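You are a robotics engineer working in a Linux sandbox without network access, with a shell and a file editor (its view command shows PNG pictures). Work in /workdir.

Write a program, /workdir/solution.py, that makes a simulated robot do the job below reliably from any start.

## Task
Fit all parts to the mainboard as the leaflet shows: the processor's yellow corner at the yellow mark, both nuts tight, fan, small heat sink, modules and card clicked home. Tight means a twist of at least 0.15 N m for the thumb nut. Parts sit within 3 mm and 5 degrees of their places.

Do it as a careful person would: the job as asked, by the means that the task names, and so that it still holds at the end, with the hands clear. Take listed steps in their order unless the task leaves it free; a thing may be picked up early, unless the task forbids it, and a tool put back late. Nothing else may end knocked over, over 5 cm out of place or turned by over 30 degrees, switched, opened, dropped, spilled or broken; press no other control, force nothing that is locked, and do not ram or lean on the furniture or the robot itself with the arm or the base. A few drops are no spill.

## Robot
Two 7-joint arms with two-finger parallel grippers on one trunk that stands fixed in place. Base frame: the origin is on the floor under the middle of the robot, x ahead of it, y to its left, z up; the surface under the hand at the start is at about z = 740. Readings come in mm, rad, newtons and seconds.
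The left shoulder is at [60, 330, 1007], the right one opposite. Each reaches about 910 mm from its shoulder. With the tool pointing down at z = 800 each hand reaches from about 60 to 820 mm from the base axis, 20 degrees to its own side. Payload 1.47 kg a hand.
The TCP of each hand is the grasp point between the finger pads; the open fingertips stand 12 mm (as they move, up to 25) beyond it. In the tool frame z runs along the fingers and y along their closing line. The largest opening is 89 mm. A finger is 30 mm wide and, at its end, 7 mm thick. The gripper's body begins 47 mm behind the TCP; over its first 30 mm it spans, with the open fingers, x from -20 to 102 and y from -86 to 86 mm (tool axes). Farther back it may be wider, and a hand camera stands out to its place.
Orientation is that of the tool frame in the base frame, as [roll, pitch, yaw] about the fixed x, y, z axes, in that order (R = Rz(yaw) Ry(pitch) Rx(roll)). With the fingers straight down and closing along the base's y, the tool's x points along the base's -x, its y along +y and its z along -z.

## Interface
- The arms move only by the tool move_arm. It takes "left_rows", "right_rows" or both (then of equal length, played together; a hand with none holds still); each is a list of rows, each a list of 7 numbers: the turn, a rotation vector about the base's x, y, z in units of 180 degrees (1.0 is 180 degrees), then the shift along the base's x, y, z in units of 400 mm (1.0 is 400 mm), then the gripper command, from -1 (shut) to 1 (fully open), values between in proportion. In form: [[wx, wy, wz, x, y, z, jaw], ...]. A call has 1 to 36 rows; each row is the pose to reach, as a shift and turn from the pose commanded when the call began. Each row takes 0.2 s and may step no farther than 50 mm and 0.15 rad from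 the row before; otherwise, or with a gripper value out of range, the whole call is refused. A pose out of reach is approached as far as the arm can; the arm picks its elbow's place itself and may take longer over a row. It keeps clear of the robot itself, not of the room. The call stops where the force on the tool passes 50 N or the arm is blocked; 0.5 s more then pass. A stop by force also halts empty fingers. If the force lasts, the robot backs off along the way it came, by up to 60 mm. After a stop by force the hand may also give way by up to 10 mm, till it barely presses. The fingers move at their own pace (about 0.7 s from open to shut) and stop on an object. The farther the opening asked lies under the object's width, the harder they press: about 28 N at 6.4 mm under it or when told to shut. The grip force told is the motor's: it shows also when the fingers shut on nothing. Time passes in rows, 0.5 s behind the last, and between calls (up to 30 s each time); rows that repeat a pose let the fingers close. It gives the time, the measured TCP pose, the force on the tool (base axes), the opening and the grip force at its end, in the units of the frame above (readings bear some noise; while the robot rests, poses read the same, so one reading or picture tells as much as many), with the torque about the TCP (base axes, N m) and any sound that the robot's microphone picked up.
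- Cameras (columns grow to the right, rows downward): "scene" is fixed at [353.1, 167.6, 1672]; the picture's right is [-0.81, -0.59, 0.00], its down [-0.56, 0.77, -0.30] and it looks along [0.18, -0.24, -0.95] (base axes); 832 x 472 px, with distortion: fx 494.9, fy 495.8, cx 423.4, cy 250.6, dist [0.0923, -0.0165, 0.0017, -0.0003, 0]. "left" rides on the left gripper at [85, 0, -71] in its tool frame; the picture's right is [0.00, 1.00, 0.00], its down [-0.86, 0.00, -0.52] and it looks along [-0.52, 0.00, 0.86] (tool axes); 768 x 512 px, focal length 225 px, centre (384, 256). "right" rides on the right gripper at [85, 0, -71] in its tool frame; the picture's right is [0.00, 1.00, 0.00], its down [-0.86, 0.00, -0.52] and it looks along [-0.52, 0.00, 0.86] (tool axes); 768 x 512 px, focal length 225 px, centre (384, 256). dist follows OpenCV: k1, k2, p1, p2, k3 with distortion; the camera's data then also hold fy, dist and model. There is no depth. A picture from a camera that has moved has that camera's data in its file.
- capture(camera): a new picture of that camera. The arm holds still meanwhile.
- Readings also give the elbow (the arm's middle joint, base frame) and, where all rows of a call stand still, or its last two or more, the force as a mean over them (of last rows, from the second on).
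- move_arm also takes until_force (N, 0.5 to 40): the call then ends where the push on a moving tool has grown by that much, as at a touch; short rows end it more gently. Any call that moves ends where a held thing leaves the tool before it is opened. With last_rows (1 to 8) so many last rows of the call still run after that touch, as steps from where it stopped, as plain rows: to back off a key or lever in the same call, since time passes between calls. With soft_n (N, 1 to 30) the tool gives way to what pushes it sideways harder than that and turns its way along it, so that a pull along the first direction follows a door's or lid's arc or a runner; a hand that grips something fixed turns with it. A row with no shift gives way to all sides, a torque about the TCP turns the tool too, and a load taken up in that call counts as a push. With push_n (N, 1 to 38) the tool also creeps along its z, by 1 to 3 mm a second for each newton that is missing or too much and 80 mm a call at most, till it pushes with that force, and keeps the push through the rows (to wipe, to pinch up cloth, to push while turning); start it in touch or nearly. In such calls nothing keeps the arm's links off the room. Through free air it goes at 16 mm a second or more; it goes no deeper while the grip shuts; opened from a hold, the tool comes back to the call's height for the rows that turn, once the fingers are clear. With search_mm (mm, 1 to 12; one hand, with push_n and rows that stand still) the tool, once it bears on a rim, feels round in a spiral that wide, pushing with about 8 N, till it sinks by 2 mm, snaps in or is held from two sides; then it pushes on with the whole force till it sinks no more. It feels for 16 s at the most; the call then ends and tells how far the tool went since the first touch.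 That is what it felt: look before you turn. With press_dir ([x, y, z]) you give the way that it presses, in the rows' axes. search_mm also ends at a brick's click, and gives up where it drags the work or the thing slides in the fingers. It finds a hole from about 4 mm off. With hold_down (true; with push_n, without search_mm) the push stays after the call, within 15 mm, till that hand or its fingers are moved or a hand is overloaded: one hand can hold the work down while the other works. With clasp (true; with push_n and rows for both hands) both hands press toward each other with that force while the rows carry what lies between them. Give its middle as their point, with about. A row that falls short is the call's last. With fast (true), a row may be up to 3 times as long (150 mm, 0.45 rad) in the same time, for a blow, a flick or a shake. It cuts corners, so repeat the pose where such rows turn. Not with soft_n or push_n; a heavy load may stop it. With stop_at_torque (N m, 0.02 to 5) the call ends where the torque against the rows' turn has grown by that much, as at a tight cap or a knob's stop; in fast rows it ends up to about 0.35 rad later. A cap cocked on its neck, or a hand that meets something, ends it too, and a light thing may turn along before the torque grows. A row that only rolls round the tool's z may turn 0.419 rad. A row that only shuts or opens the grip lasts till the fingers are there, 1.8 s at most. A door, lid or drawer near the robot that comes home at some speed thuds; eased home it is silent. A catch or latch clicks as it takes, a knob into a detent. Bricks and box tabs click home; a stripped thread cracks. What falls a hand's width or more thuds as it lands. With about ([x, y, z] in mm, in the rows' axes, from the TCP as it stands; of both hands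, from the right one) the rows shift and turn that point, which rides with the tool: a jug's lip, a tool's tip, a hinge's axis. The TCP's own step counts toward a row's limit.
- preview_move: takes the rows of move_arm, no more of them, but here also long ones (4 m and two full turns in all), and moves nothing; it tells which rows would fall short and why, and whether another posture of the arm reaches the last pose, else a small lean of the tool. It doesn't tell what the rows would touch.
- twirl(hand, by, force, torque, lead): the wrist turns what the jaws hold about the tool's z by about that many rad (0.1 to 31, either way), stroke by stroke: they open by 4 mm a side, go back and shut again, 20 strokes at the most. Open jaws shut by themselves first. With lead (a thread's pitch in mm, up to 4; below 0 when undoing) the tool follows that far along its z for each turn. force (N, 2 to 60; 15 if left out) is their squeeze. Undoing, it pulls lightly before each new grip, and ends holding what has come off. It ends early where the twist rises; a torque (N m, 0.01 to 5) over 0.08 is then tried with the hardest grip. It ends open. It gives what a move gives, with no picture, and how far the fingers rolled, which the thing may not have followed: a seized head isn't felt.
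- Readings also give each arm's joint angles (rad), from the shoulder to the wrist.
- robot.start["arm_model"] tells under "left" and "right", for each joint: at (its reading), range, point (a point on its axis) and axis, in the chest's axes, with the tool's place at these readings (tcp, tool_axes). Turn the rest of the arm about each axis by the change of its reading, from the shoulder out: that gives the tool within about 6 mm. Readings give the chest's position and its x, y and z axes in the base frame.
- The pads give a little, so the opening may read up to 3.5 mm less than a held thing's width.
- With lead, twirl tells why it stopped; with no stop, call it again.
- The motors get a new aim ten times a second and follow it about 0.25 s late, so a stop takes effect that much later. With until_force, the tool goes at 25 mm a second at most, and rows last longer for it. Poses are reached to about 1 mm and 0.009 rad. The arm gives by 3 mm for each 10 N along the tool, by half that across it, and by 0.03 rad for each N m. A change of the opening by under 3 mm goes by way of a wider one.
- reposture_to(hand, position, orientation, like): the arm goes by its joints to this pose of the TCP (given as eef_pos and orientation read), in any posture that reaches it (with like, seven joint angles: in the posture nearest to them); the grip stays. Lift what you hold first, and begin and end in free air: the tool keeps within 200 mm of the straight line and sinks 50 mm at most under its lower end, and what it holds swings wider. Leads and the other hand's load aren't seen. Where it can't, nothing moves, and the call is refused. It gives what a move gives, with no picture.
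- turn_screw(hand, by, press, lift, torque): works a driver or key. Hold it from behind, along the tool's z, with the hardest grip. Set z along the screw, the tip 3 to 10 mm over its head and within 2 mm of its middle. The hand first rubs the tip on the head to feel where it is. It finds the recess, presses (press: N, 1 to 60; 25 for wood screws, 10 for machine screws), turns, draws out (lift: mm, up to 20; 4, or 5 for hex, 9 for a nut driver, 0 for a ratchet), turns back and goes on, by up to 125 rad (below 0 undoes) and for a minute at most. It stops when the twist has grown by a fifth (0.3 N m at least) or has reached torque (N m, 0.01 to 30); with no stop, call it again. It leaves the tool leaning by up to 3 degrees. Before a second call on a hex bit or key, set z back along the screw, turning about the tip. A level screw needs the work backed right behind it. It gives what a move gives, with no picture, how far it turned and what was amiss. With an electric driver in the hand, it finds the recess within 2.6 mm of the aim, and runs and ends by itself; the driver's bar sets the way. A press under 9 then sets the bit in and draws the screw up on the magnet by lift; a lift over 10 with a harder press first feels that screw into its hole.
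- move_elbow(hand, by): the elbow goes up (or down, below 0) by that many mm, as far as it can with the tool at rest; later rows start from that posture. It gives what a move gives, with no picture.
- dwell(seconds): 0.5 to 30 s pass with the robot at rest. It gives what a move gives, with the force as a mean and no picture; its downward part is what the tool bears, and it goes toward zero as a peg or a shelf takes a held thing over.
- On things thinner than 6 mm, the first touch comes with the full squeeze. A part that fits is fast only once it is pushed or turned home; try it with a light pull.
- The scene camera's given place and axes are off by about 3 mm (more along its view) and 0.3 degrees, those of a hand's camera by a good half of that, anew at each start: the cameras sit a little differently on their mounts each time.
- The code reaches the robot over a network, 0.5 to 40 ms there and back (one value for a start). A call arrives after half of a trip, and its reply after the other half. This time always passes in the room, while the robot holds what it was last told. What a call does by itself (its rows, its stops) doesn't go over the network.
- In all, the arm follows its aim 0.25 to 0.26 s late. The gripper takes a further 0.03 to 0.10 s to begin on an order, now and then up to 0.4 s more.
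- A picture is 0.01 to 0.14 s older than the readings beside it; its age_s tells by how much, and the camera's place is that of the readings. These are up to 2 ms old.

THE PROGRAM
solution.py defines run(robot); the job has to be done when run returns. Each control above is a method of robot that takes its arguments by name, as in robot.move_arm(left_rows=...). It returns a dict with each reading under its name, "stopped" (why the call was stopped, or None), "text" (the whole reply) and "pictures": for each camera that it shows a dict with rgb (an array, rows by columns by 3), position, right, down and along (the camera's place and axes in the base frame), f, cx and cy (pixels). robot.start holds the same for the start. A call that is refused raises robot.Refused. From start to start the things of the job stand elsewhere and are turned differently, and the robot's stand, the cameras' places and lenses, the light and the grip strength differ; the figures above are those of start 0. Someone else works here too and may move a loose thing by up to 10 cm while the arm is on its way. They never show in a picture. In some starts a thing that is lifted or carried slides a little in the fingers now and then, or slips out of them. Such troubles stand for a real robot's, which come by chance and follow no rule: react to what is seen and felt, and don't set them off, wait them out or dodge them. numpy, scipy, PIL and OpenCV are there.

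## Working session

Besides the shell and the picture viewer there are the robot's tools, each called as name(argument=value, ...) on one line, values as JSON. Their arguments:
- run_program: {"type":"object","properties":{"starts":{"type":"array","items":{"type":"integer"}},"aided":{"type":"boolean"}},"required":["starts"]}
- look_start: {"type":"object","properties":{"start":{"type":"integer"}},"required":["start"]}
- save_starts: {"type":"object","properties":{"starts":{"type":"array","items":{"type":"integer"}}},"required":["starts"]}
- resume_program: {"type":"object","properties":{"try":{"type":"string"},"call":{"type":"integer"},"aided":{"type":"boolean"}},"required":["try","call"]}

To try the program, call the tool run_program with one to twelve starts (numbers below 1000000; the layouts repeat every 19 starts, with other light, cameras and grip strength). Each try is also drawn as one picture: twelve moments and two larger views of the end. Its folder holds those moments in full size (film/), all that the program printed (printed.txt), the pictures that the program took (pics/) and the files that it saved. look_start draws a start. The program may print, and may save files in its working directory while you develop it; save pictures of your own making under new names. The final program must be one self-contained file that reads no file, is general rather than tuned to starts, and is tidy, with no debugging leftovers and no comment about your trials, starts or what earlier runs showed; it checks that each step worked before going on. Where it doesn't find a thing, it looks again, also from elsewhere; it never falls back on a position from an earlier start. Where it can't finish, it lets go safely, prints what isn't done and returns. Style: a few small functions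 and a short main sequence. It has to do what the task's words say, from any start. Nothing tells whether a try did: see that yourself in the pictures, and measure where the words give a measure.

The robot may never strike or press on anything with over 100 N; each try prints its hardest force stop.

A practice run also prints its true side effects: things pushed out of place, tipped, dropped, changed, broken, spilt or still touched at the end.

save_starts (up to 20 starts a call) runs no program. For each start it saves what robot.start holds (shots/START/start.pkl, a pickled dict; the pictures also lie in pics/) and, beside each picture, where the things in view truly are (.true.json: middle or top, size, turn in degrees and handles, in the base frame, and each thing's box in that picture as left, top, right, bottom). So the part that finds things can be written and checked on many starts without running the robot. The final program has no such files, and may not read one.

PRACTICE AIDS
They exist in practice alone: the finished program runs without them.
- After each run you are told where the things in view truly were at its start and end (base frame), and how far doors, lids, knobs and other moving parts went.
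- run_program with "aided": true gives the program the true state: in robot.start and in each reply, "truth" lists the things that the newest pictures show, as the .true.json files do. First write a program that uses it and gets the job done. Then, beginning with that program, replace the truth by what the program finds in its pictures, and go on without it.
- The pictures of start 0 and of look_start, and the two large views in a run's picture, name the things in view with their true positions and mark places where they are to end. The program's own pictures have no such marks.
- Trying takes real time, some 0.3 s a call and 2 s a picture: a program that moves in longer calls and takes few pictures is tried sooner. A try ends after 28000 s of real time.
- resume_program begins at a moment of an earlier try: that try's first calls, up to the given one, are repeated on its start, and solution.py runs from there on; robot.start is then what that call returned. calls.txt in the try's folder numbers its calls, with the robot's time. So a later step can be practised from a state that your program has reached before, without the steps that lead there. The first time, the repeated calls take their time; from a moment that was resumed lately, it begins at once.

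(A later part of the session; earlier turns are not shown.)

```bash
cd /workdir; cat dev/trace.py dev/off.py; cat /tmp/p1.py; cat /tmp/layouts.txt | head -40
```

```text
import pickle as _pk
np.set_printoptions(precision=2, suppress=True, linewidth=200)
_T = {'n': 0, 'calls': 0, 'truth': None, 't': 0}
_LOG = open('log.txt', 'a', buffering=1)
def note(*a): print(' ', *a, file=_LOG)
def trace(a, frames, options):
    import sys
    f = sys._getframe(2)
    while f.f_code.co_name in ('go', 'travel', 'follow', 'jaws', 'shift'): f = f.f_back
    e = a.frame[:3, 3] - frames[-1][:3, 3]
    note(f"#{_T['calls']} {_T['t']:.0f}s {a.name[0]} {f.f_code.co_name} n{len(frames)} {options or ''} at {a.frame[:3,3].round(1)} e {e.round(1)} {gap(frames[-1], a.frame)[3:].round(1)} f {a.force.round(1)} w {a.width} q7 {_T[a.name][6]:.2f} tw {a.twist(a.frame):.0f} st {a.stretch(a.frame):.0f}", _T['heard'] or '', a.stopped[:60])
def desc(T): return f"{T[:3,3].round(1)} yaw {yaw_of(T):.1f} tilt {gap(pose(*T[:3,3],yaw_of(T)),T)[3:5].round(1)}"
_read0 = Arm.read
def _read(s, rep):
    _T['t'] = rep['time']; _T[s.name] = rep[s.name + '_joint angles']; _T['heard'] = rep.get('heard'); _T['calls'] += rep is not s.robot.start
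    _read0(s, rep)
Arm.read = _read
def _look(s):
    s.read(s.robot.dwell(seconds=0.5)); s.check_hold()
    cap = s.robot.capture(camera=s.name); p = cap['pictures'][s.name]; _T['calls'] += 1; _T['n'] += 1
    v = View(p, s); v.id = _T['n']; v.truth = cap.get('truth')
    _T['truth'] = cap.get('truth')
    _pk.dump(dict(jpg=cv2.imencode('.png', p['rgb'])[1], f=p['f'], cx=p['cx'], cy=p['cy'], frame=s.frame, mount=s.mount, gain=s.gain, width=s.width, name=s.name, truth=cap.get('truth'), call=_T['calls'], things=[(t.name, t.frame if t.known else None, getattr(t.base, 'name', None)) for t in _T['bench'].things] if 'bench' in _T else None), open(f"v{_T['n']:03d}.pkl", 'wb'))
    note(f"#{_T['calls']} look v{_T['n']:03d}")
    return v
Arm.look = _look

def truth_of(thing):
    th = _T['truth']
    if not th: return ''
    th = th['things'] if isinstance(th, dict) else th
    key = thing.name.replace('first ', '').replace('second ', '')
    c = [t for t in th if t['name'] == key or t['name'] == 'processor ' + key]
    if not c: return 'unseen'
    mid = moved(thing.frame, (thing.shape.low + thing.shape.high) / 2)
    t = min(c, key=lambda t: norm(mid - t['centre']))
    return f"truth-est {(np.array(t['centre']) - mid).round(1)} yaw {t.get('yaw')} tilt {t.get('tilt')}"
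import sys,glob,pickle,time,types; sys.path.insert(0,'/workdir/dev')
for _f in sorted(glob.glob('/workdir/src/[a-z]_*.py')): exec(compile(open(_f).read(),_f,'exec'))
from PIL import Image
from geo import tile,gam
np.set_printoptions(precision=2,suppress=True,linewidth=190)
def note(*a): print(' ',*a)
def desc(T): return f"{T[:3,3].round(1)} yaw {yaw_of(T):.1f} tilt {gap(pose(*T[:3,3],yaw_of(T)),T)[3:5].round(1)}"
def loadv(f,gain=None,mount=None):
    d=pickle.load(open(f,'rb')); p=dict(rgb=cv2.imdecode(d['jpg'],1),f=d['f'],cx=d['cx'],cy=d['cy'])
    a=types.SimpleNamespace(frame=d['frame'],mount=d['mount'] if mount is None else mount,gain=d['gain'] if gain is None else gain,width=d['width'],name=d['name'])
    v=View(p,a); v.d=d; v.arm=a; v.truth=d['truth']; return v
LAY=pickle.load(open('/workdir/dev/layouts.pkl','rb'))
def true_pose(start,name,k=0,z=740):
    c,y=LAY[start%19][name][k]; return pose(c[0],c[1],z,y)
def overlay(shape,frame,v,others=(),size=400,pad=14):
    pts,ac,ch,_=visible_edges(shape,frame,v,list(others))
    px=v.project(moved(frame,shape.corners)); lo=np.clip(px.min(0)-pad,0,[767,511]); hi=np.clip(px.max(0)+pad,0,[767,511])
    s=size/max(max(hi-lo),20); M=np.array([[s,0,-lo[0]*s],[0,s,-lo[1]*s]])
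    im=gam(np.clip(cv2.warpAffine(v.image,M,(size,size),flags=cv2.INTER_CUBIC),0,255),0.7)
    if len(pts):
        p=v.project(moved(frame,pts)); o_,s_=edge_peaks(edge_evidence(v,p,ac,ch,2.5),2.5); off,good=o_[:,4],s_[:,4]>0
        for q,o,g in zip((p-lo)*s,off,good): cv2.circle(im,tuple(int(round(a)) for a in q),1,(0,255,255) if g and abs(o)<1 else (255,0,255),-1)
    return im
def shot(v,s=1,g=0.8): return cv2.resize(gam(np.clip(v.image,0,255),g),None,fx=s,fy=s,interpolation=cv2.INTER_AREA)
CAL2={'right':np.array([1.082,-0.719,-0.312,0.016,-0.034,0.063]),'left':np.array([0.76,0.16,-0.346,0.072,-0.007,-0.008])}
def load2(pat,run='/workdir/runs/003_start2/'):
    out=[]
    for f in sorted(glob.glob(run+pat)):
        rep,cap=pickle.load(open(f,'rb')); (n,p),=cap['pictures'].items()
        T=pose(*rep[n+'_eef_pos'],*np.degrees(rep[n+'_orientation'])[::-1])
        a=types.SimpleNamespace(frame=T,mount=LENS@pose(roll=-0.07)@nudge(CAL2[n]),gain=np.array([1.02,1.04,1.08]),width=rep[n+'_gripper_width'],name=n)
        v=View(p,a); v.name=f.split('/')[-1]; v.truth=cap.get('truth'); out.append(v)
    return out
B2=pose(564.87,-24.99,740,-95.31); PH2=pose(465.29,-194.93,740,-94.92); CH2=pose(509.6,141.1,740,-90.44)
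exec(open('/workdir/dev/off.py').read())
def fake(st):
    s=pickle.load(open(f'/workdir/shots/{st}/start.pkl','rb')); b=Bench(types.SimpleNamespace(start=s))
    for t in b.things:
        if t.base is None:
            n={'fan':'processor fan'}.get(t.name,t.name)
            if n in LAY[st]: t.put(true_pose(st,n))
            else:
                c,y=LAY[st]['video card'][0]; t.put(pose(c[0],c[1],740,y)@pose(0,37.3,0,-90))
    c=np.vstack([moved(f,s.corners) for s,f in b.scene()]); b.area=np.array([c.min(0),c.max(0)])[:,:2]; return b
def note(*a): pass
if __name__=='__main__':
  for st in map(int,sys.argv[1:]):
    b=fake(st); o=f'{st:2d}'; t=time.time()
    for p in b.parts:
        cost,arm,grip,goal=plan(b,p)
        if arm is None: o+=f' | {p.name[:5]} NONE  '
        else: o+=f" | {arm.name[0]}{cost:3.0f} t{round(math.degrees(math.acos(min(1,-grip[2,2])))):2d} {max(arm.stretch(f@grip) for f in (p.frame,goal)):.0f}"
        p.put(b.board.frame@p.seat,b.board)
    print(o,f'{time.time()-t:.0f}s')
== 0 [492.9, 205.9, 995.6] [416.9, -200.9, 1055.6] [ 353.1  167.6 1672. ] 224.7 224.7 [-0.2, 0.1, 1007.0]
    card holder [487.0, 154.0, 749.0] [100.0, 156.0, 19.0] -93.0 0 
    clock cell [484.0, -213.0, 758.0] [20.0, 3.0, 20.0] -73.0 0 
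    flash module [536.0, -225.0, 767.0] [28.0, 7.0, 38.0] -73.0 0 
    large green button [568.0, 410.0, 755.0] [33.0, 33.0, 30.0] -90.0 0 
    large heat sink [653.0, -185.0, 755.0] [116.0, 52.0, 31.0] -75.0 0 
    large red button [508.0, 410.0, 755.0] [33.0, 33.0, 30.0] -90.0 0 
    mainboard [491.0, -30.0, 762.0] [180.0, 180.0, 45.0] 9.0 0 
    memory module [487.0, 153.0, 764.0] [133.0, 6.0, 32.0] -3.0 2 
    memory module [489.0, 188.0, 764.0] [133.0, 6.0, 32.0] -3.0 2 
    parts holder [484.0, -240.0, 751.0] [100.0, 156.0, 22.0] -73.0 0 
    processor [435.0, -230.0, 761.0] [40.0, 40.0, 7.0] -73.0 0 
    processor fan [725.0, 149.0, 747.0] [50.0, 50.0, 15.0] -12.0 0 
    small heat sink [664.0, 62.0, 749.0] [26.0, 26.0, 18.0] 154.0 0 
    thumb nut [443.0, -284.0, 764.0] [22.0, 22.0, 33.0] -73.0 0 
    thumb nut [487.0, -271.0, 764.0] [22.0, 22.0, 33.0] -73.0 0 
    video card [485.0, 115.0, 777.0] [92.0, 6.0, 58.0] -3.0 2 
== 1 [415.4, 204.1, 1073.3] [444.2, -129.2, 988.0] [ 416.3 -313.6 1689.9] 224.7 224.7 [-0.1, 0.1, 1007.0]
    blue lead [467.0, -373.0, 742.0] None None None {'corners': [[403.0, -346.0, 742.0], [397.0, -393.0, 742.0], [559.0, -412.0, 746.0], [559.0, -334.0, 746.0]], 'top_z': 746.0}
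    blue plug [590.0, -334.0, 746.0] [12.0, 12.0, 47.0] -90.0 90 
    card holder [522.0, 147.0, 749.0] [100.0, 156.0, 19.0] -85.0 0 
    clock cell [491.0, -192.0, 758.0] [20.0, 3.0, 20.0] -111.0 0 
    flash module [524.0, -233.0, 767.0] [28.0, 7.0, 38.0] -111.0 0 
    large heat sink [664.0, -225.0, 755.0] [116.0, 52.0, 31.0] -6.0 0 
    mainboard [541.0, -25.0, 762.0] [180.0, 180.0, 45.0] -87.0 0 
    memory module [519.0, 181.0, 764.0] [133.0, 6.0, 32.0] 5.0 2 
    memory module [522.0, 146.0, 764.0] [133.0, 6.0, 32.0] 5.0 2 
    parts holder [474.0, -214.0, 751.0] [100.0, 156.0, 22.0] -111.0 0 
    processor [442.0, -175.0, 761.0] [40.0, 40.0, 7.0] -111.0 0 
    processor fan [665.0, 201.0, 747.0] [50.0, 50.0, 15.0] -135.0 0 
    small heat sink [748.0, 7.0, 749.0] [26.0, 26.0, 18.0] 121.0 0 
    thumb nut [415.0, -223.0, 764.0] [22.0, 22.0, 33.0] -111.0 0 
    thumb nut [457.0, -239.0, 764.0] [22.0, 22.0, 33.0] -111.0 0 
    video card [526.0, 109.0, 777.0] [92.0, 6.0, 58.0] 5.0 2 
== 2 [445.6, 230.7, 1054.7] [429.2, -173.1, 1063.2] [ 395.7   74.1 1725. ] 224.7 224.7 [0.0, 0.0, 1006.8]
    card holder [510.0, 141.0, 749.0] [100.0, 156.0, 19.0] -90.0 0 
    clock cell [476.0, -170.0, 758.0] [20.0, 3.0, 20.0] -95.0 0 
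    flash module [519.0, -199.0, 767.0] [28.0, 7.0, 38.0] -95.0 0 
    large green button [568.0, 410.0, 755.0] [33.0, 33.0, 30.0] -90.0 0 
    large heat sink [636.0, -233.0, 755.0] [116.0, 52.0, 31.0] -84.0 0 
```

View /workdir/start0/pics/000_scene.png

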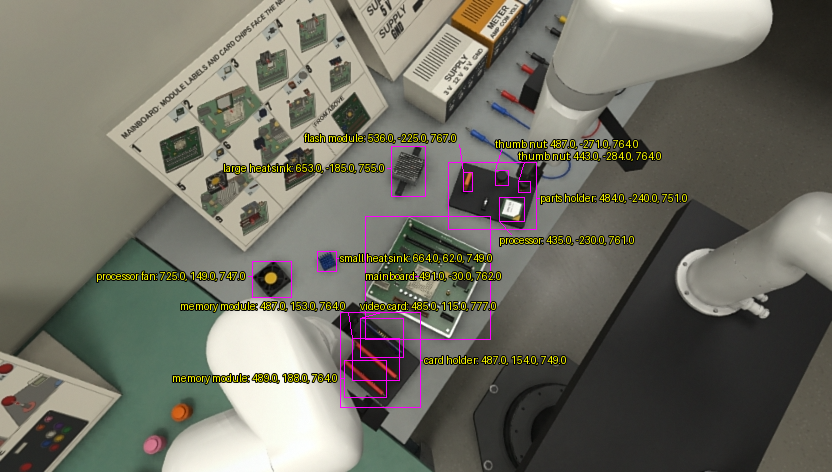

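```bash
cd /workdir; export OMP_NUM_THREADS=1; ls runs; python3 /tmp/p1.py 16 17 0 1 2; grep -A18 '== 16' /tmp/layouts.txt; grep -A18 '== 17' /tmp/layouts.txt
```

```text
002_start2
003_start2
004_start2
005_start2
006_start2
007_start2
007_start21
007_start40
007_start59
008_start2
009_start0
009_start1
009_start10
009_start11
009_start13
009_start15
009_start17
009_start3
009_start4
009_start6
009_start8
009_start9
16 | proce NONE   | r 11 t 0 574 | l  7 t 0 579 | l  6 t 0 538 | l  6 t 0 569 | l  7 t10 461 | flash NONE   | clock NONE   | l  5 t 0 603 | l  5 t 0 500 | l  6 t 0 479 4s
17 | r  6 t 0 638 | r  9 t10 636 | r  5 t 0 620 | secon NONE   | l  8 t10 628 | l 12 t30 635 | r  8 t 5 642 | l 14 t20 644 | l 19 t45 649 | l  6 t 0 614 | l  6 t 0 594 2s
 0 | r  5 t 0 458 | r  5 t 0 535 | r  4 t 0 506 | r  4 t 0 418 | l  7 t 0 613 | r  8 t10 605 | r  5 t 0 538 | r  6 t 0 421 | l  4 t 0 438 | l  5 t 0 520 | l  6 t 0 539 4s
 1 | r  5 t 0 510 | r  5 t 0 537 | r  4 t 0 491 | r  4 t 0 538 | l  6 t 0 543 | l  8 t15 629 | r  5 t 0 519 | r  7 t 0 579 | l  5 t 0 579 | l  5 t 0 491 | l  5 t 0 473 4s
 2 | r  5 t 0 530 | r  6 t 0 530 | r  4 t 0 505 | r  4 t 0 562 | l  8 t 0 612 | l  9 t20 526 | r  5 t 0 529 | r  7 t 0 602 | l  5 t 0 604 | l  5 t 0 506 | l  7 t 0 486 5s
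== 16 [540.6, 347.9, 992.3] [448.2, -114.9, 1047.6] [ 328.   257.8 1728.9] 224.7 224.7 [0.0, 0.0, 1007.1]
    clock cell [487.0, -142.0, 758.0] [20.0, 3.0, 20.0] -104.0 0 
    flash module [525.0, -178.0, 767.0] [28.0, 7.0, 38.0] -104.0 0 
    large green button [568.0, 460.0, 755.0] [33.0, 33.0, 30.0] -90.0 0 
    large heat sink [672.0, -196.0, 755.0] [116.0, 52.0, 31.0] 168.0 0 
    large purple button [568.0, 520.0, 755.0] [33.0, 33.0, 30.0] -90.0 0 
    large red button [508.0, 460.0, 755.0] [33.0, 33.0, 30.0] -90.0 0 
    large white button [628.0, 460.0, 755.0] [33.0, 33.0, 30.0] -90.0 0 
    mainboard [589.0, 20.0, 762.0] [180.0, 180.0, 45.0] -95.0 0 
    memory module [483.0, 195.0, 764.0] [133.0, 6.0, 32.0] 1.0 2 
    memory module [483.0, 230.0, 764.0] [133.0, 6.0, 32.0] 1.0 2 
    processor [436.0, -131.0, 761.0] [40.0, 40.0, 7.0] -104.0 0 
    processor fan [682.0, 161.0, 747.0] [50.0, 50.0, 15.0] 79.0 0 
    small heat sink [618.0, 186.0, 749.0] [26.0, 26.0, 18.0] -164.0 0 
    thumb nut [415.0, -181.0, 764.0] [22.0, 22.0, 33.0] -104.0 0 
    thumb nut [460.0, -193.0, 764.0] [22.0, 22.0, 33.0] -104.0 0 
    video card [484.0, 157.0, 777.0] [92.0, 6.0, 58.0] 1.0 2 
== 17 [500.9, 189.0, 979.9] [404.2, -225.4, 1031.0] [ 464.  -277.5 1703.8] 224.7 224.7 [-0.0, 0.0, 1006.8]
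    card holder [559.0, 138.0, 749.0] [100.0, 156.0, 19.0] -96.0 0 
== 17 [500.9, 189.0, 979.9] [404.2, -225.4, 1031.0] [ 464.  -277.5 1703.8] 224.7 224.7 [-0.0, 0.0, 1006.8]
    card holder [559.0, 138.0, 749.0] [100.0, 156.0, 19.0] -96.0 0 
    clock cell [556.0, -205.0, 758.0] [20.0, 3.0, 20.0] -90.0 0 
    flash module [602.0, -231.0, 767.0] [28.0, 7.0, 38.0] -90.0 0 
    large green button [668.0, 410.0, 755.0] [33.0, 33.0, 30.0] -90.0 0 
    large heat sink [810.0, -224.0, 755.0] [116.0, 52.0, 31.0] 10.0 0 
    large red button [608.0, 410.0, 755.0] [33.0, 33.0, 30.0] -90.0 0 
    mainboard [690.0, -32.0, 762.0] [180.0, 180.0, 45.0] -91.0 0 
    memory module [559.0, 138.0, 764.0] [133.0, 6.0, 32.0] -6.0 2 
    memory module [563.0, 172.0, 764.0] [133.0, 6.0, 32.0] -6.0 2 
    parts holder [548.0, -231.0, 751.0] [100.0, 156.0, 22.0] -90.0 0 
    processor [504.0, -207.0, 761.0] [40.0, 40.0, 7.0] -90.0 0 
    processor fan [744.0, 121.0, 747.0] [50.0, 50.0, 15.0] -160.0 0 
    small heat sink [831.0, 13.0, 749.0] [26.0, 26.0, 18.0] -109.0 0 
    thumb nut [496.0, -261.0, 764.0] [22.0, 22.0, 33.0] -90.0 0 
    thumb nut [542.0, -261.0, 764.0] [22.0, 22.0, 33.0] -90.0 0 
    video card [556.0, 100.0, 777.0] [92.0, 6.0, 58.0] -6.0 2 
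== 18 [441.1, 140.1, 997.1] [437.6, -150.7, 1021.5] [ 197.5 -591.4 1459.7] 224.7 224.7 [0.1, -0.0, 1007.0]
    blue lead [468.0, -373.0, 742.0] None None None {'corners': [[403.0, -346.0, 742.0], [397.0, -393.0, 742.0], [559.0, -412.0, 746.0], [559.0, -334.0, 746.0]], 'top_z': 746.0}
```

```bash
cd /workdir; ls runs/007_start2 runs/008_start2 runs/009_start0 | head -80; ls /tmp/*.py; ls dev
```

```text
runs/007_start2:
calls.txt
card_grip.pkl
card_held.pkl
card_home.pkl
card_left.pkl
card_over.pkl
film
film.png
flash_grip.pkl
flash_held.pkl
flash_home.pkl
flash_left.pkl
flash_over.pkl
mem0_grip.pkl
mem0_held.pkl
mem0_home.pkl
mem0_left.pkl
mem0_over.pkl
mem1_grip.pkl
mem1_held.pkl
mem1_home.pkl
mem1_left.pkl
mem1_over.pkl
pics
printed.txt
solution.py

runs/008_start2:
calls.txt
end.pkl
film
film.png
pics
printed.txt
solution.py
t11.pkl
t14.pkl
t17.pkl
t2.pkl
t20.pkl
t5.pkl
t8.pkl

runs/009_start0:
calls.txt
film
film.png
pics
printed.txt
solution.py
v001.pkl
v002.pkl
v003.pkl
v004.pkl
v005.pkl
v006.pkl
v007.pkl
v008.pkl
v009.pkl
v010.pkl
/tmp/c2.py
/tmp/col.py
/tmp/e1.py
/tmp/e2.py
/tmp/e3.py
/tmp/e4.py
/tmp/e5.py
/tmp/e6.py
/tmp/e7.py
/tmp/e8.py
/tmp/p1.py
/tmp/q7.py
/tmp/s1.py
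/tmp/s2.py
/tmp/s3.py
/tmp/s4.py
/tmp/s5.py
/tmp/t1.py
/tmp/t2.py
/tmp/t3.py
/tmp/t4.py
/tmp/v1.py
/tmp/v2.py
/tmp/v3.py
/tmp/v4.py
/tmp/v5.py
/tmp/v6.py
/tmp/v7.py
ba.py
geo.py
layouts.pkl
lib0.py
lib1.py
measure.py
mont.py
off.py
trace.py
```

```bash
cd /workdir; cat runs/009_start0/log.txt | cut -c1-220 | head -50; cat runs/009_start0/calls.txt | head -8 | cut -c1-300
```

```text
1 3.8 s move_arm
2 7.5 s move_arm
3 7.6 s capture
4 14.0 s move_arm
5 14.0 s capture
6 16.2 s move_arm
7 16.3 s capture
8 20.3 s move_armcat: runs/009_start0/log.txt: No such file or directory
```

```bash
cd /workdir; cat /tmp/e5.py | cut -c1-200; echo ------; cat /tmp/e7.py | cut -c1-200; echo -----; cut -c1-200 runs/007_start2/printed.txt | head -70
```

```text
def turns(R,n,tag):
    for k in range(n):
        R.still(1,32,tag='open'); a=(R.q[6]+2.3)/0.917
        if a>0.2: stroke(R,-a,tag='back')
        R.still(1,0,'grip')
        stroke(R,5.2,0,stop_at_torque=0.15)
        stop=R.rep['stopped']; R.still(3); R.snap(f'{tag}{k}')
        if stop:
            for j in range(4): stroke(R,0.06,0); R.still(3)
            R.snap(f'{tag}{k}t')
            break
    R.still(1,32,tag='open'); a=(R.q[6]-0.35)/0.917; stroke(R,-a,tag='back'); R.dz(45,20)
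def insert(A,G,name,hover,w):
    A.over(G); A.go(raised(G,hover+20),tag=''); A.servo(raised(G,hover),5); A.snap(name+'_over')
    A.dz(-hover-5,1.5,'touch',until_force=4); A.log('rel',G); A.snap(name+'_touch')
    for f in (10,20,30,38):
        A.still(4,push_n=f,tag=f'push{f}'); print('     keys',{k:v for k,v in A.rep.items() if k not in('text','pictures','truth') and not k.startswith(('left','right','chest','time'))}, 'rel',gap(G,A
        if 'click' in A.rep['text']: break
    A.still(3); A.snap(name+'_home'); A.still(1,w+8,'open'); A.dz(50,15,hold=1); A.snap(name+'_left')
def run(robot):
    L=Arm(robot,'left'); R=Arm(robot,'right')
    turns(R,3,'a')
    P=PH@pose(30,-52,8); g=grip(22,22,-90)
    R.pick(P@g,22,'nut2',12)
    S=B@pose(-50,18,35)
    R.over(S@g); R.go(raised(S@g,35)); R.servo(raised(S@g,15))
    R.dz(-22,1,'touch',until_force=4); R.log('rel',S@g); R.snap('nut2_touch')
    turns(R,7,'b')
    G=B@pose(50,18,35)@g; R.over(G,width=34); R.go(raised(G,20)); R.go(G,step=5,until_force=5); R.servo(G,2)
    turns(R,6,'c')
    G=B@pose(-50,18,34)@g; R.over(G,width=34); R.go(raised(G,20)); R.go(G,step=5,until_force=5); R.servo(G,2)
    turns(R,3,'d')
    R.over(pose(420,-260,900,-95)@DOWN,900)
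    g=grip(3,50,180); L.pick(pose(717.26,125.12,740,-81.8)@g,50,'fan',14)
    insert(L,B@pose(0,18,51.8)@g,'fan',10,50)
    g=grip(6,26,0); L.pick(pose(637.16,175.48,740,162.83)@g,26,'small',14)
    insert(L,B@pose(-66,-15,17.5,-90)@g,'small',10,26)
    L.over(pose(420,260,900,95)@DOWN,900)
    g=grip(22,7,0); R.pick(PH@pose(0,54,8)@g,7,'flash',14)
    insert(R,B@pose(68,58,16.5)@g,'flash',13,7)
    g=grip(11.5,3,0); R.pick(PH@pose(-26,8,8)@g,3,'cell',12)
    insert(R,B@pose(-68,58,17)@g,'cell',13,3)
    R.over(pose(420,-260,900,-95)@DOWN,900)
    g=grip(46,2,180); L.pick(pose(509.47,106.12,748,-0.45,0,2)@pose(0,0,0)@g,2,'card',14)
    insert(L,B@pose(0,72,16.5)@g,'card',13,2)
    g=grip(16,6,180)
    for k,(x,y,slot) in enumerate([(509.67,141.21,-43),(509.89,176.01,-67)]):
        L.pick(pose(x,y,748,-0.45,0,2)@g,6,f'mem{k}',14)
        insert(L,B@pose(0,slot,16.5)@g,f'mem{k}',20,6)
    L.over(pose(420,260,900,95)@DOWN,900)
------
def run(robot):
    R=Arm(robot,'right')
    for k in range(22):
        try: stroke(R,0.2,0)
        except robot.Refused as e: print(e); break
        if k%3==2: R.snap(f't{k}')
    R.still(1,32); R.dz(50,20); R.snap('end')
-----
[{'name': 'mainboard', 'centre': [565.0, -25.0, 762.0], 'size': [180.0, 180.0, 45.0], 'yaw': -95.0, 'tilt': 0, 'foot_top_z': [740.0, 785.0]}, {'name': 'processor', 'centre': [424.0, -167.0, 761.0], 's
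6.6 l over at [510.1 140.2 880.3] err [0.44 0.41 0.3 ] [ 0.1   0.23 -0.06] f [-0.4 -0.1  0.5] tq [-0.01, 0.01, -0.03] w 19.8 g 0.0 q7 0.307 
12.7 l down at [510.1 138.5 788.7] err [ 0.44 -1.29  0.1 ] [ 0.21 -0.63 -0.03] f [ 0.6 -0.1 -0.2] tq [0.0, -0.02, 0.02] w 19.8 g 0.1 q7 0.195 
13.6 l servo at [509.5 139.5 789. ] err [-0.16 -0.29  0.4 ] [-0.31  0.24  0.29] f [-0.3 -0.1 -1.3] tq [0.06, 0.0, -0.01] w 19.8 g 0.1 q7 0.187 
14.5 l servo at [509.8 139.4 789.1] err [ 0.14 -0.39  0.5 ] [ 0.1  -0.12 -0.27] f [-0.1 -0.3  0. ] tq [0.03, 0.02, 0.0] w 19.8 g 0.0 q7 0.201 
15.4 l grip at [509.7 139.5 789. ]  f [-0.2  0.1 -0.4] tq [0.03, -0.03, -0.01] w 6.5 g 27.3 q7 0.201 
   truth mem0_grip [('video card', [509.0, 103.0, 777.0], 0.0, 2), ('memory module', [510.0, 176.0, 764.0], 0.0, 2), ('memory module', [510.0, 141.0, 764.0], 0.0, 2), ('card holder', [510.0, 141.0, 74
16.9 l lift at [510.1 140.4 809.2]  f [-0.3  1.   0.1] tq [0.01, -0.02, 0.0] w 6.5 g 27.8 q7 0.225 
18.2 l lift at [510.8 140.8 858.5]  f [-0.6 -0.2 -1.3] tq [-0.03, 0.03, 0.0] w 6.5 g 27.1 q7 0.288 
   truth mem0_held [('video card', [510.0, 103.0, 777.0], 0.0, 3), ('memory module', [510.0, 176.0, 764.0], 0.0, 2), ('memory module', [511.0, 142.0, 834.0], 0.0, 2), ('card holder', [510.0, 141.0, 74
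21.9 l over at [521.2 -21.4 881.2] err [ 0.44 -0.51  1.2 ] [0.21 0.29 0.2 ] f [ 0.3 -1.3 -0.7] tq [0.01, -0.01, 0.0] w 6.5 g 27.4 q7 -1.115 
23.7 l servo at [520.  -20.5 816.2] err [-0.76  0.39 -0.93] [-0.21 -0.11  0.09] f [ 0.7 -0.1  0.6] tq [0.03, -0.03, 0.03] w 6.5 g 27.5 q7 -1.147 
24.6 l servo at [521.  -21.2 817.3] err [ 0.24 -0.31  0.17] [-0.03  0.11 -0.2 ] f [ 0.5 -0.1 -1.4] tq [-0.01, -0.01, 0.02] w 6.5 g 27.6 q7 -1.143 
25.5 l servo at [521.7 -20.5 818.1] err [0.94 0.39 0.97] [-0.03  0.11 -0.2 ] f [ 0.2  0.3 -0.4] tq [0.02, -0.02, 0.03] w 6.5 g 27.4 q7 -1.143 
26.4 l servo at [520.5 -20.7 816.5] err [-0.26  0.19 -0.63] [ 0.21 -0.11  0.09] f [-1.1  0.1  0.1] tq [-0.01, -0.03, 0.0] w 6.5 g 27.7 q7 -1.143 
27.3 l servo at [520.3 -21.  817.3] err [-0.46 -0.11  0.17] [ 0.32 -0.11  0.09] f [ 0.1 -1.3 -0.5] tq [0.0, -0.01, 0.05] w 6.5 g 27.3 q7 -1.143 
   truth mem0_over [('mainboard', [565.0, -25.0, 762.0], -95.0, 0), ('memory module', [521.0, -21.0, 790.0], -95.0, 0)]
29.4 l touch at [521.2 -20.9 810.2]  f [ 0.3 -0.3  0.9] tq [0.01, -0.02, 0.02] w 6.5 g 27.4 q7 -1.145 ["stopped in row 8 (left hand): the force on the tool changed by as much as was asked; the command
29.4 l rel at [521.2 -20.9 810.2] err [ 0.44 -0.01 13.07] [ 0.32 -0.11  0.09] f [ 0.3 -0.3  0.9] tq [0.01, -0.02, 0.02] w 6.5 g 27.4 q7 -1.145 ["stopped in row 8 (left hand): the force on the tool cha
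30.2 l press at [521.  -20.8 810.3] err [ 0.24  0.09 13.17] [0.09 0.   0.09] f [1.3 0.7 2.4] tq [-0.01, -0.1, -0.04] w 6.5 g 27.6 q7 -1.145 
31.7 l press at [517.8 -19.7 805.9] err [-2.96  1.19  8.77] [-0.32  0.   -0.08] f [-2.   0.8 -0.6] tq [-0.07, 0.1, 0.16] w 6.5 g 27.4 q7 -1.145 
32.4 l press at [518.  -19.8 805.9] err [-2.76  1.09  8.77] [-0.26  0.   -0.2 ] f [-3.4  0.2  3.3] tq [0.09, 0.13, 0.19] w 6.5 g 27.6 q7 -1.145 
33.1 l press at [518.  -19.9 805.8] err [-2.76  0.99  8.67] [-0.26  0.   -0.2 ] f [-5.   3.2  8.7] tq [0.08, 0.21, 0.19] w 6.5 g 27.2 q7 -1.143 
33.8 l press at [518.1 -19.9 805.8] err [-2.66  0.99  8.67] [-0.21  0.11 -0.2 ] f [-5.9  3.2 10.6] tq [0.06, 0.22, 0.2] w 6.5 g 27.9 q7 -1.145 
34.5 l press at [517.8 -19.7 805.4] err [-2.96  1.19  8.27] [ 0.09  0.4  -0.14] f [-4.1  2.6 14.9] tq [-0.03, 0.17, 0.16] w 6.5 g 27.1 q7 -1.148 
35.2 l press at [516.9 -17.6 797.5] err [-3.86  3.29  0.37] [0.09 0.   0.09] f [-1.2  0.9  6. ] tq [0.07, 0.01, 0.01] w 6.5 g 27.7 q7 -1.15 
35.9 l press at [517.2 -17.7 797.4] err [-3.56  3.19  0.27] [-0.09 -0.    0.09] f [-4.4  2.2 12.2] tq [0.14, 0.18, 0.03] w 6.5 g 28.0 q7 -1.152 
36.6 l press at [517.8 -18.  797.3] err [-2.96  2.89  0.17] [-0.02 -0.    0.09] f [-5.6  4.6 14.5] tq [0.15, 0.22, 0.03] w 6.5 g 27.4 q7 -1.15 
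37.3 l press at [518.  -18.1 797.3] err [-2.76  2.79  0.17] [ 0.09 -0.   -0.03] f [-5.9  5.3 21.2] tq [0.25, 0.26, 0.05] w 6.5 g 27.1 q7 -1.148 
38.0 l press at [518.1 -18.3 797.3] err [-2.66  2.59  0.17] [ 0.09 -0.   -0.03] f [-9.2  7.  24.8] tq [0.28, 0.29, 0.07] w 6.5 g 27.5 q7 -1.148 
38.7 l press at [518.1 -18.4 797.2] err [-2.66  2.49  0.07] [ 0.09  0.11 -0.03] f [-10.5   8.   28.5] tq [0.26, 0.31, 0.07] w 6.5 g 27.4 q7 -1.148 
39.4 l press at [518.  -18.8 796.6] err [-2.76  2.09 -0.53] [-0.03  0.11 -0.14] f [-12.2   9.4  29.4] tq [0.23, 0.36, 0.07] w 6.5 g 27.7 q7 -1.15 
40.1 l press at [518.  -19.1 796.1] err [-2.76  1.79 -1.03] [-0.09  0.06 -0.08] f [-12.1   9.8  30.6] tq [0.2, 0.42, 0.08] w 6.5 g 26.7 q7 -1.15 
40.9 l press at [518.1 -19.5 795.6] err [-2.66  1.39 -1.53] [-0.09  0.17 -0.03] f [-13.1   8.6  30. ] tq [0.2, 0.41, 0.08] w 6.5 g 27.8 q7 -1.15 
41.5 l press at [518.3 -19.7 795. ] err [-2.46  1.19 -2.13] [-0.21  0.17 -0.03] f [-15.4   8.1  30.7] tq [0.2, 0.44, 0.11] w 6.5 g 27.5 q7 -1.152 
RESULT mem0 [0.  1.3 0. ] False
42.3 l relax at [518.4 -20.  794.9] err [-2.36  0.89 -2.23] [-0.49  0.   -0.08] f [-14.6   9.8  23. ] tq [0.13, 0.4, 0.08] w 6.5 g 27.5 q7 -1.15 
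   truth mem0_home [('mainboard', [565.0, -25.0, 762.0], -95.0, 0), ('memory module', [518.0, -19.0, 771.0], -95.0, 1)]
45.0 l open at [517.3 -19.3 793.8]  f [-0.6 -0.3  0.1] tq [-0.05, 0.04, -0.05] w 14.0 g 0.0 q7 -1.14 
46.5 l dz at [518.5 -22.5 833.2]  f [-1.3  0.1 -0.2] tq [-0.01, 0.02, -0.04] w 14.0 g 0.0 q7 -1.119 
   truth mem0_left [('mainboard', [565.0, -25.0, 762.0], -95.0, 0), ('memory module', [518.0, -19.0, 771.0], -95.0, 4)]
50.3 l over at [510.  175.5 880.6] err [0.12 0.91 0.6 ] [-0.02  0.41  0.22] f [ 0.3 -0.7  0. ] tq [0.0, -0.01, 0.01] w 20.0 g 0.0 q7 0.265 
56.4 l down at [509.3 174.4 787.6] err [-0.58 -0.19 -1.  ] [-0.02  0.12  0.12] f [ 0.  -0.1  0. ] tq [-0.02, -0.05, 0.01] w 20.0 g 0.0 q7 0.133 
57.3 l servo at [510.1 175.1 789.6] err [0.22 0.51 1.  ] [-0.02  0.23  0.11] f [0.3 0.2 0.3] tq [-0.01, 0.01, -0.01] w 20.0 g 0.1 q7 0.133 
58.2 l servo at [509.8 175.1 788.4] err [-0.08  0.51 -0.2 ] [-0.02 -0.51  0.14] f [-0.3  0.2 -0.2] tq [0.0, 0.01, -0.01] w 20.0 g 0.0 q7 0.127 
59.1 l grip at [509.7 175.  788.4]  f [ 0.2  0.  -0.2] tq [0.0, -0.01, 0.03] w 6.7 g 27.7 q7 0.127 
   truth mem1_grip [('memory module', [510.0, 176.0, 764.0], -1.0, 1), ('card holder', [510.0, 141.0, 749.0], -90.0, 0)]
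60.6 l lift at [510.2 174.5 809.1]  f [-0.2  0.5 -0.5] tq [0.03, 0.0, 0.0] w 6.7 g 27.4 q7 0.159 
61.9 l lift at [511.2 173.8 859.6]  f [ 0.3 -0.6 -1.1] tq [0.05, 0.04, 0.02] w 6.7 g 26.8 q7 0.23 
   truth mem1_held [('memory module', [512.0, 175.0, 828.0], -1.0, 2), ('card holder', [510.0, 141.0, 749.0], -90.0, 0)]
65.6 l over at [498.3 -16.8 879.2] err [ 0.02  0.7  -0.8 ] [ 0.09  0.17 -0.31] f [-0.7  0.   0.9] tq [0.01, -0.02, -0.01] w 6.7 g 26.8 q7 -1.084 
67.4 l servo at [498.8 -17.9 816.9] err [ 0.52 -0.4  -0.23] [ 0.09  0.29 -0.2 ] f [ 0.  -1.  -0.4] tq [-0.11, 0.05, 0.02] w 6.7 g 27.7 q7 -1.108 
68.3 l servo at [498.5 -18.4 816.8] err [ 0.22 -0.9  -0.33] [-0.02 -0.29  0.26] f [-0.2 -1.2 -0.5] tq [-0.08, -0.01, 0.0] w 6.7 g 27.8 q7 -1.108 
69.2 l servo at [497.8 -17.3 817.9] err [-0.48  0.2   0.77] [ 0.21  0.23 -0.2 ] f [ 0.1 -2.  -0.7] tq [-0.07, -0.03, -0.04] w 6.7 g 28.3 q7 -1.105 
70.1 l servo at [498.5 -17.4 817.2] err [0.22 0.1  0.07] [ 0.09  0.11 -0.31] f [ 0.1 -2.2 -0.2] tq [-0.07, 0.04, 0.05] w 6.7 g 27.7 q7 -1.105 
71.0 l servo at [498.9 -18.  816.8] err [ 0.62 -0.5  -0.33] [-0.32 -0.17  0.2 ] f [-0.2 -3.3  0.8] tq [-0.15, 0.05, 0.01] w 6.7 g 27.7 q7 -1.11 
   truth mem1_over [('memory module', [499.0, -19.0, 785.0], -96.0, 1), ('memory module', [518.0, -19.0, 771.0], -95.0, 4)]
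72.5 l touch at [499.9 -18.3 814.7]  f [-0.1 -1.2  0.1] tq [-0.06, 0.03, -0.03] w 6.7 g 27.3 q7 -1.112 ["stopped in row 5 (left hand): the force on the tool changed by as much as was asked; the comman
72.5 l rel at [499.9 -18.3 814.7] err [ 1.62 -0.8  17.57] [-0.32 -0.06  0.2 ] f [-0.1 -1.2  0.1] tq [-0.06, 0.03, -0.03] w 6.7 g 27.3 q7 -1.112 ["stopped in row 5 (left hand): the force on the tool ch
73.2 l press at [498.7 -17.9 814.8] err [ 0.42 -0.4  17.67] [0.21 0.06 0.26] f [ 1.9 -2.5  1.9] tq [-0.08, -0.15, -0.03] w 6.7 g 27.8 q7 -1.112 
73.9 l press at [497.6 -17.7 814.6] err [-0.68 -0.2  17.47] [0.32 0.06 0.26] f [ 2.1 -3.5  2.1] tq [-0.08, -0.1, -0.06] w 6.7 g 27.7 q7 -1.11 
74.6 l press at [497.5 -17.8 814.2] err [-0.78 -0.3  17.07] [0.21 0.06 0.26] f [ 1.1 -2.4  4.9] tq [-0.06, -0.06, -0.03] w 6.7 g 27.0 q7 -1.112 
75.3 l press at [495.  -17.7 811.2] err [-3.28 -0.2  14.07] [ 0.09 -0.23  0.49] f [ 1.8 -3.2  2.9] tq [0.07, -0.09, -0.1] w 6.7 g 28.0 q7 -1.108 
76.0 l press at [494.9 -17.8 811. ] err [-3.38 -0.3  13.87] [ 0.09 -0.4   0.49] f [ 0.4 -3.3  6.4] tq [0.21, -0.06, -0.03] w 6.7 g 27.4 q7 -1.105 
76.7 l press at [495.5 -18.1 810.4] err [-2.78 -0.6  13.27] [-0.02 -0.29  0.37] f [-2.2 -3.  10.4] tq [0.25, 0.04, 0.05] w 6.7 g 27.6 q7 -1.105 
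77.4 l press at [495.8 -18.1 810.4] err [-2.48 -0.6  13.27] [ 0.03 -0.23  0.26] f [-2.9 -1.8 12.1] tq [0.24, 0.11, 0.03] w 6.7 g 27.8 q7 -1.107 
78.1 l press at [496.  -18.1 810.4] err [-2.28 -0.6  13.27] [ 0.09 -0.11  0.26] f [-2.6 -2.1 14.5] tq [0.24, 0.11, 0.02] w 6.7 g 27.6 q7 -1.108 
78.8 l press at [496.  -18.  810.3] err [-2.28 -0.5  13.17] [0.21 0.   0.32] f [-2.7 -2.1 17.4] tq [0.19, 0.08, 0.01] w 6.7 g 27.4 q7 -1.11 
79.5 l press at [496.1 -17.6 810.2] err [-2.18 -0.1  13.07] [0.32 0.17 0.32] f [-3.2 -2.5 19. ] tq [0.13, 0.1, 0.05] w 6.7 g 27.2 q7 -1.112 
80.2 l press at [496.1 -17.6 810.2] err [-2.18 -0.1  13.07] [0.49 0.4  0.26] f [-3.3 -2.2 24. ] tq [0.07, 0.11, 0.0] w 6.7 g 27.8 q7 -1.112 
```

```bash
cd /workdir; cat /tmp/e6.py | cut -c1-220; echo ------; cat /tmp/e4.py | cut -c1-220 | head -60; echo; for s in 2 21 40 59; do grep -h RESULT runs/007_start$s/printed.txt | tr '\n' ';'; echo; done
```

```text
def insert(A,G,name,hover,w,off):
    G=G@pose(*off)
    A.over(G); A.go(raised(G,hover+20),tag=''); A.servo(raised(G,hover),5); A.snap(name+'_over')
    A.dz(-hover-5,1.5,'touch',until_force=4); A.log('rel',G)
    ok=A.rep.get('heard') or press(A,G); print('RESULT',name,off,ok)
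    relax(A,G)
    A.snap(name+'_home'); A.still(1,w+8,'open'); A.dz(50,15,hold=1); A.snap(name+'_left')
def run(robot):
    L=Arm(robot,'left'); R=Arm(robot,'right'); L.chain=Chain(robot.start,'left'); R.chain=Chain(robot.start,'right')
    print(robot.start['truth'])
    rng=np.random.default_rng(int(abs(robot.start['pictures']['scene']['position'][0])*100))
    def off():
        a=rng.integers(4)*np.pi/2; return np.round([1.3*np.cos(a),1.3*np.sin(a),0],1)
    g=grip(16,6,180)
    for k,(x,y,slot) in enumerate([(509.67,141.21,-43),(509.89,176.01,-67)]):
        L.pick(pose(x,y,748,-0.45,0,2)@g,6,f'mem{k}',14)
        insert(L,B@pose(0,slot,16.5)@g,f'mem{k}',20,6,off())
    g=grip(46,2,180); L.pick(pose(509.47,106.12,748,-0.45,0,2)@pose(0,0,0)@g,2,'card',14)
    insert(L,B@pose(0,72,16.5)@g,'card',13,2,off())
    L.over(pose(420,260,900,95)@DOWN,900)
    g=grip(22,7,0); R.pick(PH@pose(0,54,8)@g,7,'flash',14)
    insert(R,B@pose(68,58,18)@g,'flash',13,7,off())
------
def run(robot):
    L=Arm(robot,'left'); R=Arm(robot,'right')
    R.still(1,32); stroke(R,-2.9,tag='back')
    done=False
    for k in range(9):
        R.still(1,0,'grip')
        try: stroke(R,5.2,0,stop_at_torque=0.2)
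        except robot.Refused as e: print(e); break
        stop=R.rep['stopped']; R.still(3); R.snap(f'n{k}')
        if stop:
            for j in range(3): stroke(R,0.05,0); R.still(3)
            break
        R.still(1,32); stroke(R,-5.2,tag='back')
    R.still(1,32); R.dz(50,20)
    # accuracy
    T=pose(500,200,850,90)@DOWN; L.over(T); L.go(T,hold=1)
    def rel(d,n=1,hold=0,w=(0,0,0)):
        p0=L.T.copy(); q0=np.array(L.q)
        rows=[[*(np.array(w)*(i+1)/n/180),*(np.array(d)*(i+1)/n/400),1.0] for i in range(n)]; rows=[[float(x) for x in r] for r in rows]
        L.read(robot.move_arm(left_rows=rows+[rows[-1]]*hold)); rel.c+=d
        print(d,n,'err',L.T[:3,3]-rel.c,gap(T,L.T)[3:],'dq',np.round((np.array(L.q)-q0)*1000).astype(int))
    rel.c=T[:3,3].copy()
    for k in range(3): rel((0,0,10),2); rel((0,0,-10),2)
    for k in range(6): rel((0,0,-1))
    for k in range(4): rel((0,0,-3),3)
    for k in range(6): rel((0.3,0,0))
    for k in range(4): rel((0,0.3,0))
    for k in range(3): rel((0,0,0.02))
    for k in range(3): rel((0,0,-3),10)
    for k in range(3): rel((0,0,-3),1,4)

RESULT mem0 [0.  1.3 0. ] False;RESULT mem1 [-1.3  0.   0. ] False;RESULT card [-1.3  0.   0. ] True;RESULT flash [1.3 0.  0. ] True;
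RESULT mem0 [-0.  -1.3  0. ] True;RESULT mem1 [-1.3  0.   0. ] False;RESULT card [1.3 0.  0. ] True;RESULT flash [0.  1.3 0. ] True;
RESULT mem0 [-1.3  0.   0. ] True;RESULT mem1 [-0.  -1.3  0. ] True;RESULT card [-0.  -1.3  0. ] False;RESULT flash [0.  1.3 0. ] True;
RESULT mem0 [1.3 0.  0. ] False;RESULT mem1 [1.3 0.  0. ] False;RESULT card [-0.  -1.3  0. ] True;RESULT flash [-0.  -1.3  0. ] True;
```

```bash
cd /workdir; grep -v truth runs/008_start2/printed.txt | cut -c1-170 | head -26; grep -n 'def stroke' -A8 dev/lib1.py | cut -c1-200; grep -v truth runs/006_start2/printed.txt | grep -n 'stopped\|stroke' | cut -c1-190 | sed -n 1,30p
```

```text
348.9 r stroke at [587.3  22.6 820.3]  f [-1.4  2.  -0.7] tq [0.04, 0.0, 0.21] w 21.3 g 27.6 q7 -1.143 
349.6 r stroke at [587.3  22.5 820.3]  f [-0.8  0.5  0.2] tq [0.01, -0.03, 0.18] w 21.3 g 28.2 q7 -0.956 
350.6 r stroke at [587.2  22.5 820.3]  f [0.3 0.9 0.2] tq [0.06, 0.07, 0.13] w 21.3 g 28.2 q7 -0.77 
351.3 r stroke at [587.2  22.5 820.2]  f [-0.6 -0.1  0.5] tq [-0.01, 0.04, 0.29] w 21.3 g 27.8 q7 -0.59 
352.0 r stroke at [587.   22.4 820.2]  f [-1.1 -0.7  0.3] tq [0.01, 0.0, 0.24] w 21.5 g 28.1 q7 -0.4 
352.7 r stroke at [587.   22.5 820.2]  f [0.3 0.5 0.7] tq [0.0, -0.01, 0.1] w 21.0 g 28.3 q7 -0.227 
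353.7 r stroke at [586.9  22.6 820.2]  f [-2.   0.   0.3] tq [0.05, 0.02, 0.09] w 21.0 g 28.2 q7 -0.044 
354.8 r stroke at [586.9  22.6 820.1]  f [-1.1  0.4 -0.3] tq [0.2, 0.09, 0.16] w 21.6 g 27.8 q7 0.14 
355.5 r stroke at [587.6  22.7 820.1]  f [-1.7  1.2  0.4] tq [0.05, 0.09, 0.17] w 20.8 g 27.8 q7 0.321 
356.2 r stroke at [587.6  22.8 820.3]  f [-0.2  0.8  0.4] tq [0.13, 0.01, 0.24] w 21.4 g 28.0 q7 0.511 
357.0 r stroke at [587.9  22.5 820.3]  f [-0.1  1.3 -0.2] tq [-0.06, -0.03, -0.05] w 21.4 g 28.1 q7 0.702 
358.5 r stroke at [588.   22.3 820.3]  f [ 1.2 -1.9  0.2] tq [-0.1, 0.02, 0.07] w 20.9 g 27.6 q7 0.878 
359.2 r stroke at [587.1  23.2 820.2]  f [ 1.2 -1.9  0.3] tq [0.05, 0.04, 0.22] w 21.8 g 27.9 q7 1.061 
360.6 r stroke at [586.2  23.8 820.1]  f [-4.   2.1  0.6] tq [0.06, -0.02, 0.02] w 21.8 g 27.9 q7 1.251 
361.3 r stroke at [587.5  22.4 820.1]  f [-2.2  2.4  0.2] tq [0.11, 0.03, 0.16] w 20.7 g 27.7 q7 1.415 
362.1 r stroke at [587.9  21.2 820.1]  f [-1.8  0.1  1.4] tq [0.0, -0.01, 0.18] w 21.7 g 27.9 q7 1.602 
362.8 r stroke at [587.8  19.9 820.2]  f [-2.5 -1.5  0.8] tq [-0.05, 0.0, 0.05] w 21.2 g 28.2 q7 1.792 
363.5 r stroke at [587.4  21.5 820. ]  f [-4.8 -0.9  0.8] tq [-0.03, -0.02, 0.37] w 21.2 g 27.4 q7 1.979 
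364.2 r stroke at [587.2  21.8 819.9]  f [-4.9 -1.   1.4] tq [0.0, 0.09, 0.18] w 21.6 g 27.6 q7 2.169 
365.1 r stroke at [587.   21.7 819.8]  f [-3.9 -0.5  0.4] tq [-0.04, 0.13, 0.12] w 21.5 g 28.0 q7 2.36 
365.9 r stroke at [586.9  22.  819.9]  f [-2.4  0.9  0.5] tq [-0.05, 0.01, 0.24] w 21.5 g 27.6 q7 2.543 
366.6 r stroke at [586.6  22.3 819.9]  f [-3.6  0.9  0.3] tq [0.04, 0.06, 0.14] w 21.5 g 28.3 q7 2.717 
368.2 r still at [587.5  21.9 819.6]  f [0.1 0.4 0. ] tq [-0.02, -0.01, -0.02] w 31.9 g 0.0 q7 2.726 
369.4 r dz at [587.1  22.4 869.4]  f [ 1.  -0.6 -0.1] tq [0.04, -0.01, 0.02] w 31.9 g 0.1 q7 2.752 
55:def stroke(A,ang,dz=0,tag='stroke',**kw):
56-    n=math.ceil(abs(ang)/kw.pop('per',0.41)); z=A.T[:3,2]; rows=[]
57-    for i in range(n):
58-        a=ang*(i+1)/n; v=Rotation.from_rotvec(z*a).as_rotvec()
59-        rows.append([float(x) for x in [*(v/np.pi),0,0,dz*(i+1)/n/400,A.jaw]])
60-    A.read(A.r.move_arm(**{A.n+'_rows':rows},**kw)); A.log(tag)
61-
62-class Chain:
63-    def __init__(s,start,n):
4:140.8 r stroke at [577.6 -76.9 823.9]  f [-2.1 -1.8 -0.4] tq [0.01, 0.04, -0.01] w 20.8 g 27.7 q7 2.477 
9:150.9 r stroke at [578.  -76.4 823.5]  f [ 0.   0.5 -2.2] tq [0.02, -0.05, -0.02] w 20.7 g 27.6 q7 2.461 
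14:161.5 r stroke at [577.6 -77.1 823.4]  f [-0.7  0.7 -0.9] tq [0.0, -0.01, -0.08] w 21.0 g 28.1 q7 2.463 
32:191.5 r touch at [587.1  22.9 824.6]  f [ 0.  -0.1 -1.1] tq [0.03, 0.02, -0.02] w 21.8 g 27.7 q7 0.503 ["stopped in row 13 (right hand): the force on the tool changed by as much as was as
33:191.5 r rel at [587.1  22.9 824.6] err [-0.32 -0.23  2.68] [-0.09 -0.29 -0.04] f [ 0.  -0.1 -1.1] tq [0.03, 0.02, -0.02] w 21.8 g 27.7 q7 0.503 ["stopped in row 13 (right hand): the force
37:198.6 r stroke at [587.4  22.7 824.1]  f [ 0.5 -0.8  0.1] tq [-0.01, 0.0, 0.0] w 21.9 g 27.9 q7 2.485 
42:208.7 r stroke at [587.3  22.5 824. ]  f [ 1.4  0.3 -3.2] tq [-0.02, -0.09, -0.02] w 21.3 g 27.4 q7 2.459 
47:218.9 r stroke at [586.8  21.9 824.2]  f [-1.8 -2.5 -0.1] tq [-0.01, 0.01, 0.0] w 20.9 g 27.1 q7 2.482 
52:228.2 r stroke at [587.6  22.8 823.9]  f [ 4.5 -0.7  0.1] tq [0.09, -0.13, 0.01] w 21.0 g 28.1 q7 2.471 
57:238.5 r stroke at [587.3  22.8 824.1]  f [ 1.6  0.1 -2.5] tq [0.01, -0.04, -0.01] w 20.8 g 28.1 q7 2.463 
62:248.6 r stroke at [587.3  22.5 824.4]  f [2.5 1.6 0.3] tq [0.2, 0.05, 0.03] w 21.0 g 28.5 q7 2.478 
67:257.7 r stroke at [587.2  22.6 823.6]  f [-1.7 -1.9 -0.4] tq [0.14, 0.13, 0.0] w 21.5 g 28.0 q7 2.47 
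80:277.2 r stroke at [579.  -75.7 821.6]  f [0.9 2.3 0.7] tq [0.2, 0.15, 0.01] w 21.0 g 28.2 q7 2.452 
85:286.3 r stroke at [578.5 -76.1 821.7]  f [1.6 2.5 0.2] tq [0.17, 0.08, 0.01] w 21.2 g 28.0 q7 2.463 
90:295.5 r stroke at [578.1 -76.3 821.9]  f [-2.   0.2  0.7] tq [0.16, 0.1, -0.04] w 21.2 g 28.2 q7 2.459 
95:305.8 r stroke at [578.2 -76.4 821.5]  f [-0.2  0.   0.3] tq [0.15, 0.08, -0.02] w 21.2 g 28.5 q7 2.464 
100:314.9 r stroke at [577.3 -76.8 822. ]  f [ 1.  -0.1  1.2] tq [-0.04, 0.02, -0.07] w 21.3 g 27.9 q7 0.358 ['stopped in row 8 (right hand): the torque grew by the amount asked; the command
102:316.7 r stroke at [577.4 -76.7 822. ]  f [ 0.5  0.  -0.3] tq [-0.07, -0.02, 0.14] w 21.3 g 27.8 q7 0.4 
104:318.5 r stroke at [577.3 -76.7 822. ]  f [3.4 1.9 0.1] tq [-0.03, -0.01, 0.15] w 21.3 g 27.5 q7 0.459 
106:320.3 r stroke at [577.3 -76.7 822. ]  f [ 0.8  0.2 -0.4] tq [0.08, -0.05, 0.18] w 21.3 g 27.9 q7 0.515 
108:322.1 r stroke at [577.3 -76.6 822. ]  f [-0.6 -0.6  0.6] tq [0.07, -0.05, 0.18] w 21.3 g 27.9 q7 0.567 
121:338.6 r stroke at [587.4  22.6 821.4]  f [-0.9 -1.2  0. ] tq [-0.11, 0.03, 0.02] w 21.5 g 28.3 q7 -1.831 ['stopped in row 2 (right hand): the torque grew by the amount asked; the command
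123:340.4 r stroke at [587.4  22.5 821.4]  f [ 0.2 -0.8 -0.7] tq [-0.02, -0.01, 0.09] w 21.5 g 27.9 q7 -1.78 
125:342.3 r stroke at [587.4  22.5 821.4]  f [ 0.3 -1.1  0.1] tq [0.0, 0.0, 0.1] w 21.5 g 28.3 q7 -1.721 
127:344.1 r stroke at [587.4  22.5 821.4]  f [-0.6  0.1 -0.2] tq [0.05, 0.01, 0.16] w 21.5 g 27.8 q7 -1.67 
129:345.9 r stroke at [587.4  22.5 821.4]  f [-0.6 -0.4  0.2] tq [-0.03, 0.0, 0.14] w 21.5 g 28.1 q7 -1.618 
148:380.5 l touch at [583.3 -26.9 818.2]  f [-1.  -1.2  0.9] tq [-0.05, -0.01, -0.01] w 49.9 g 28.2 q7 -1.422 ["stopped in row 9 (left hand): the force on the tool changed by as much as was 
149:380.5 l rel at [583.3 -26.9 818.2] err [ 0.51 -0.24  0.81] [-0.03 -0.    0.09] f [-1.  -1.2  0.9] tq [-0.05, -0.01, -0.01] w 49.9 g 28.2 q7 -1.422 ["stopped in row 9 (left hand): the for
151:     keys {'stopped': None, 'heard': 'snap'} rel [ 0.48 -0.75 -0.01 -0.21  0.11  0.09]
153:     keys {'stopped': None} rel [ 0.47 -0.85 -0.01 -0.21  0.11  0.09]
```

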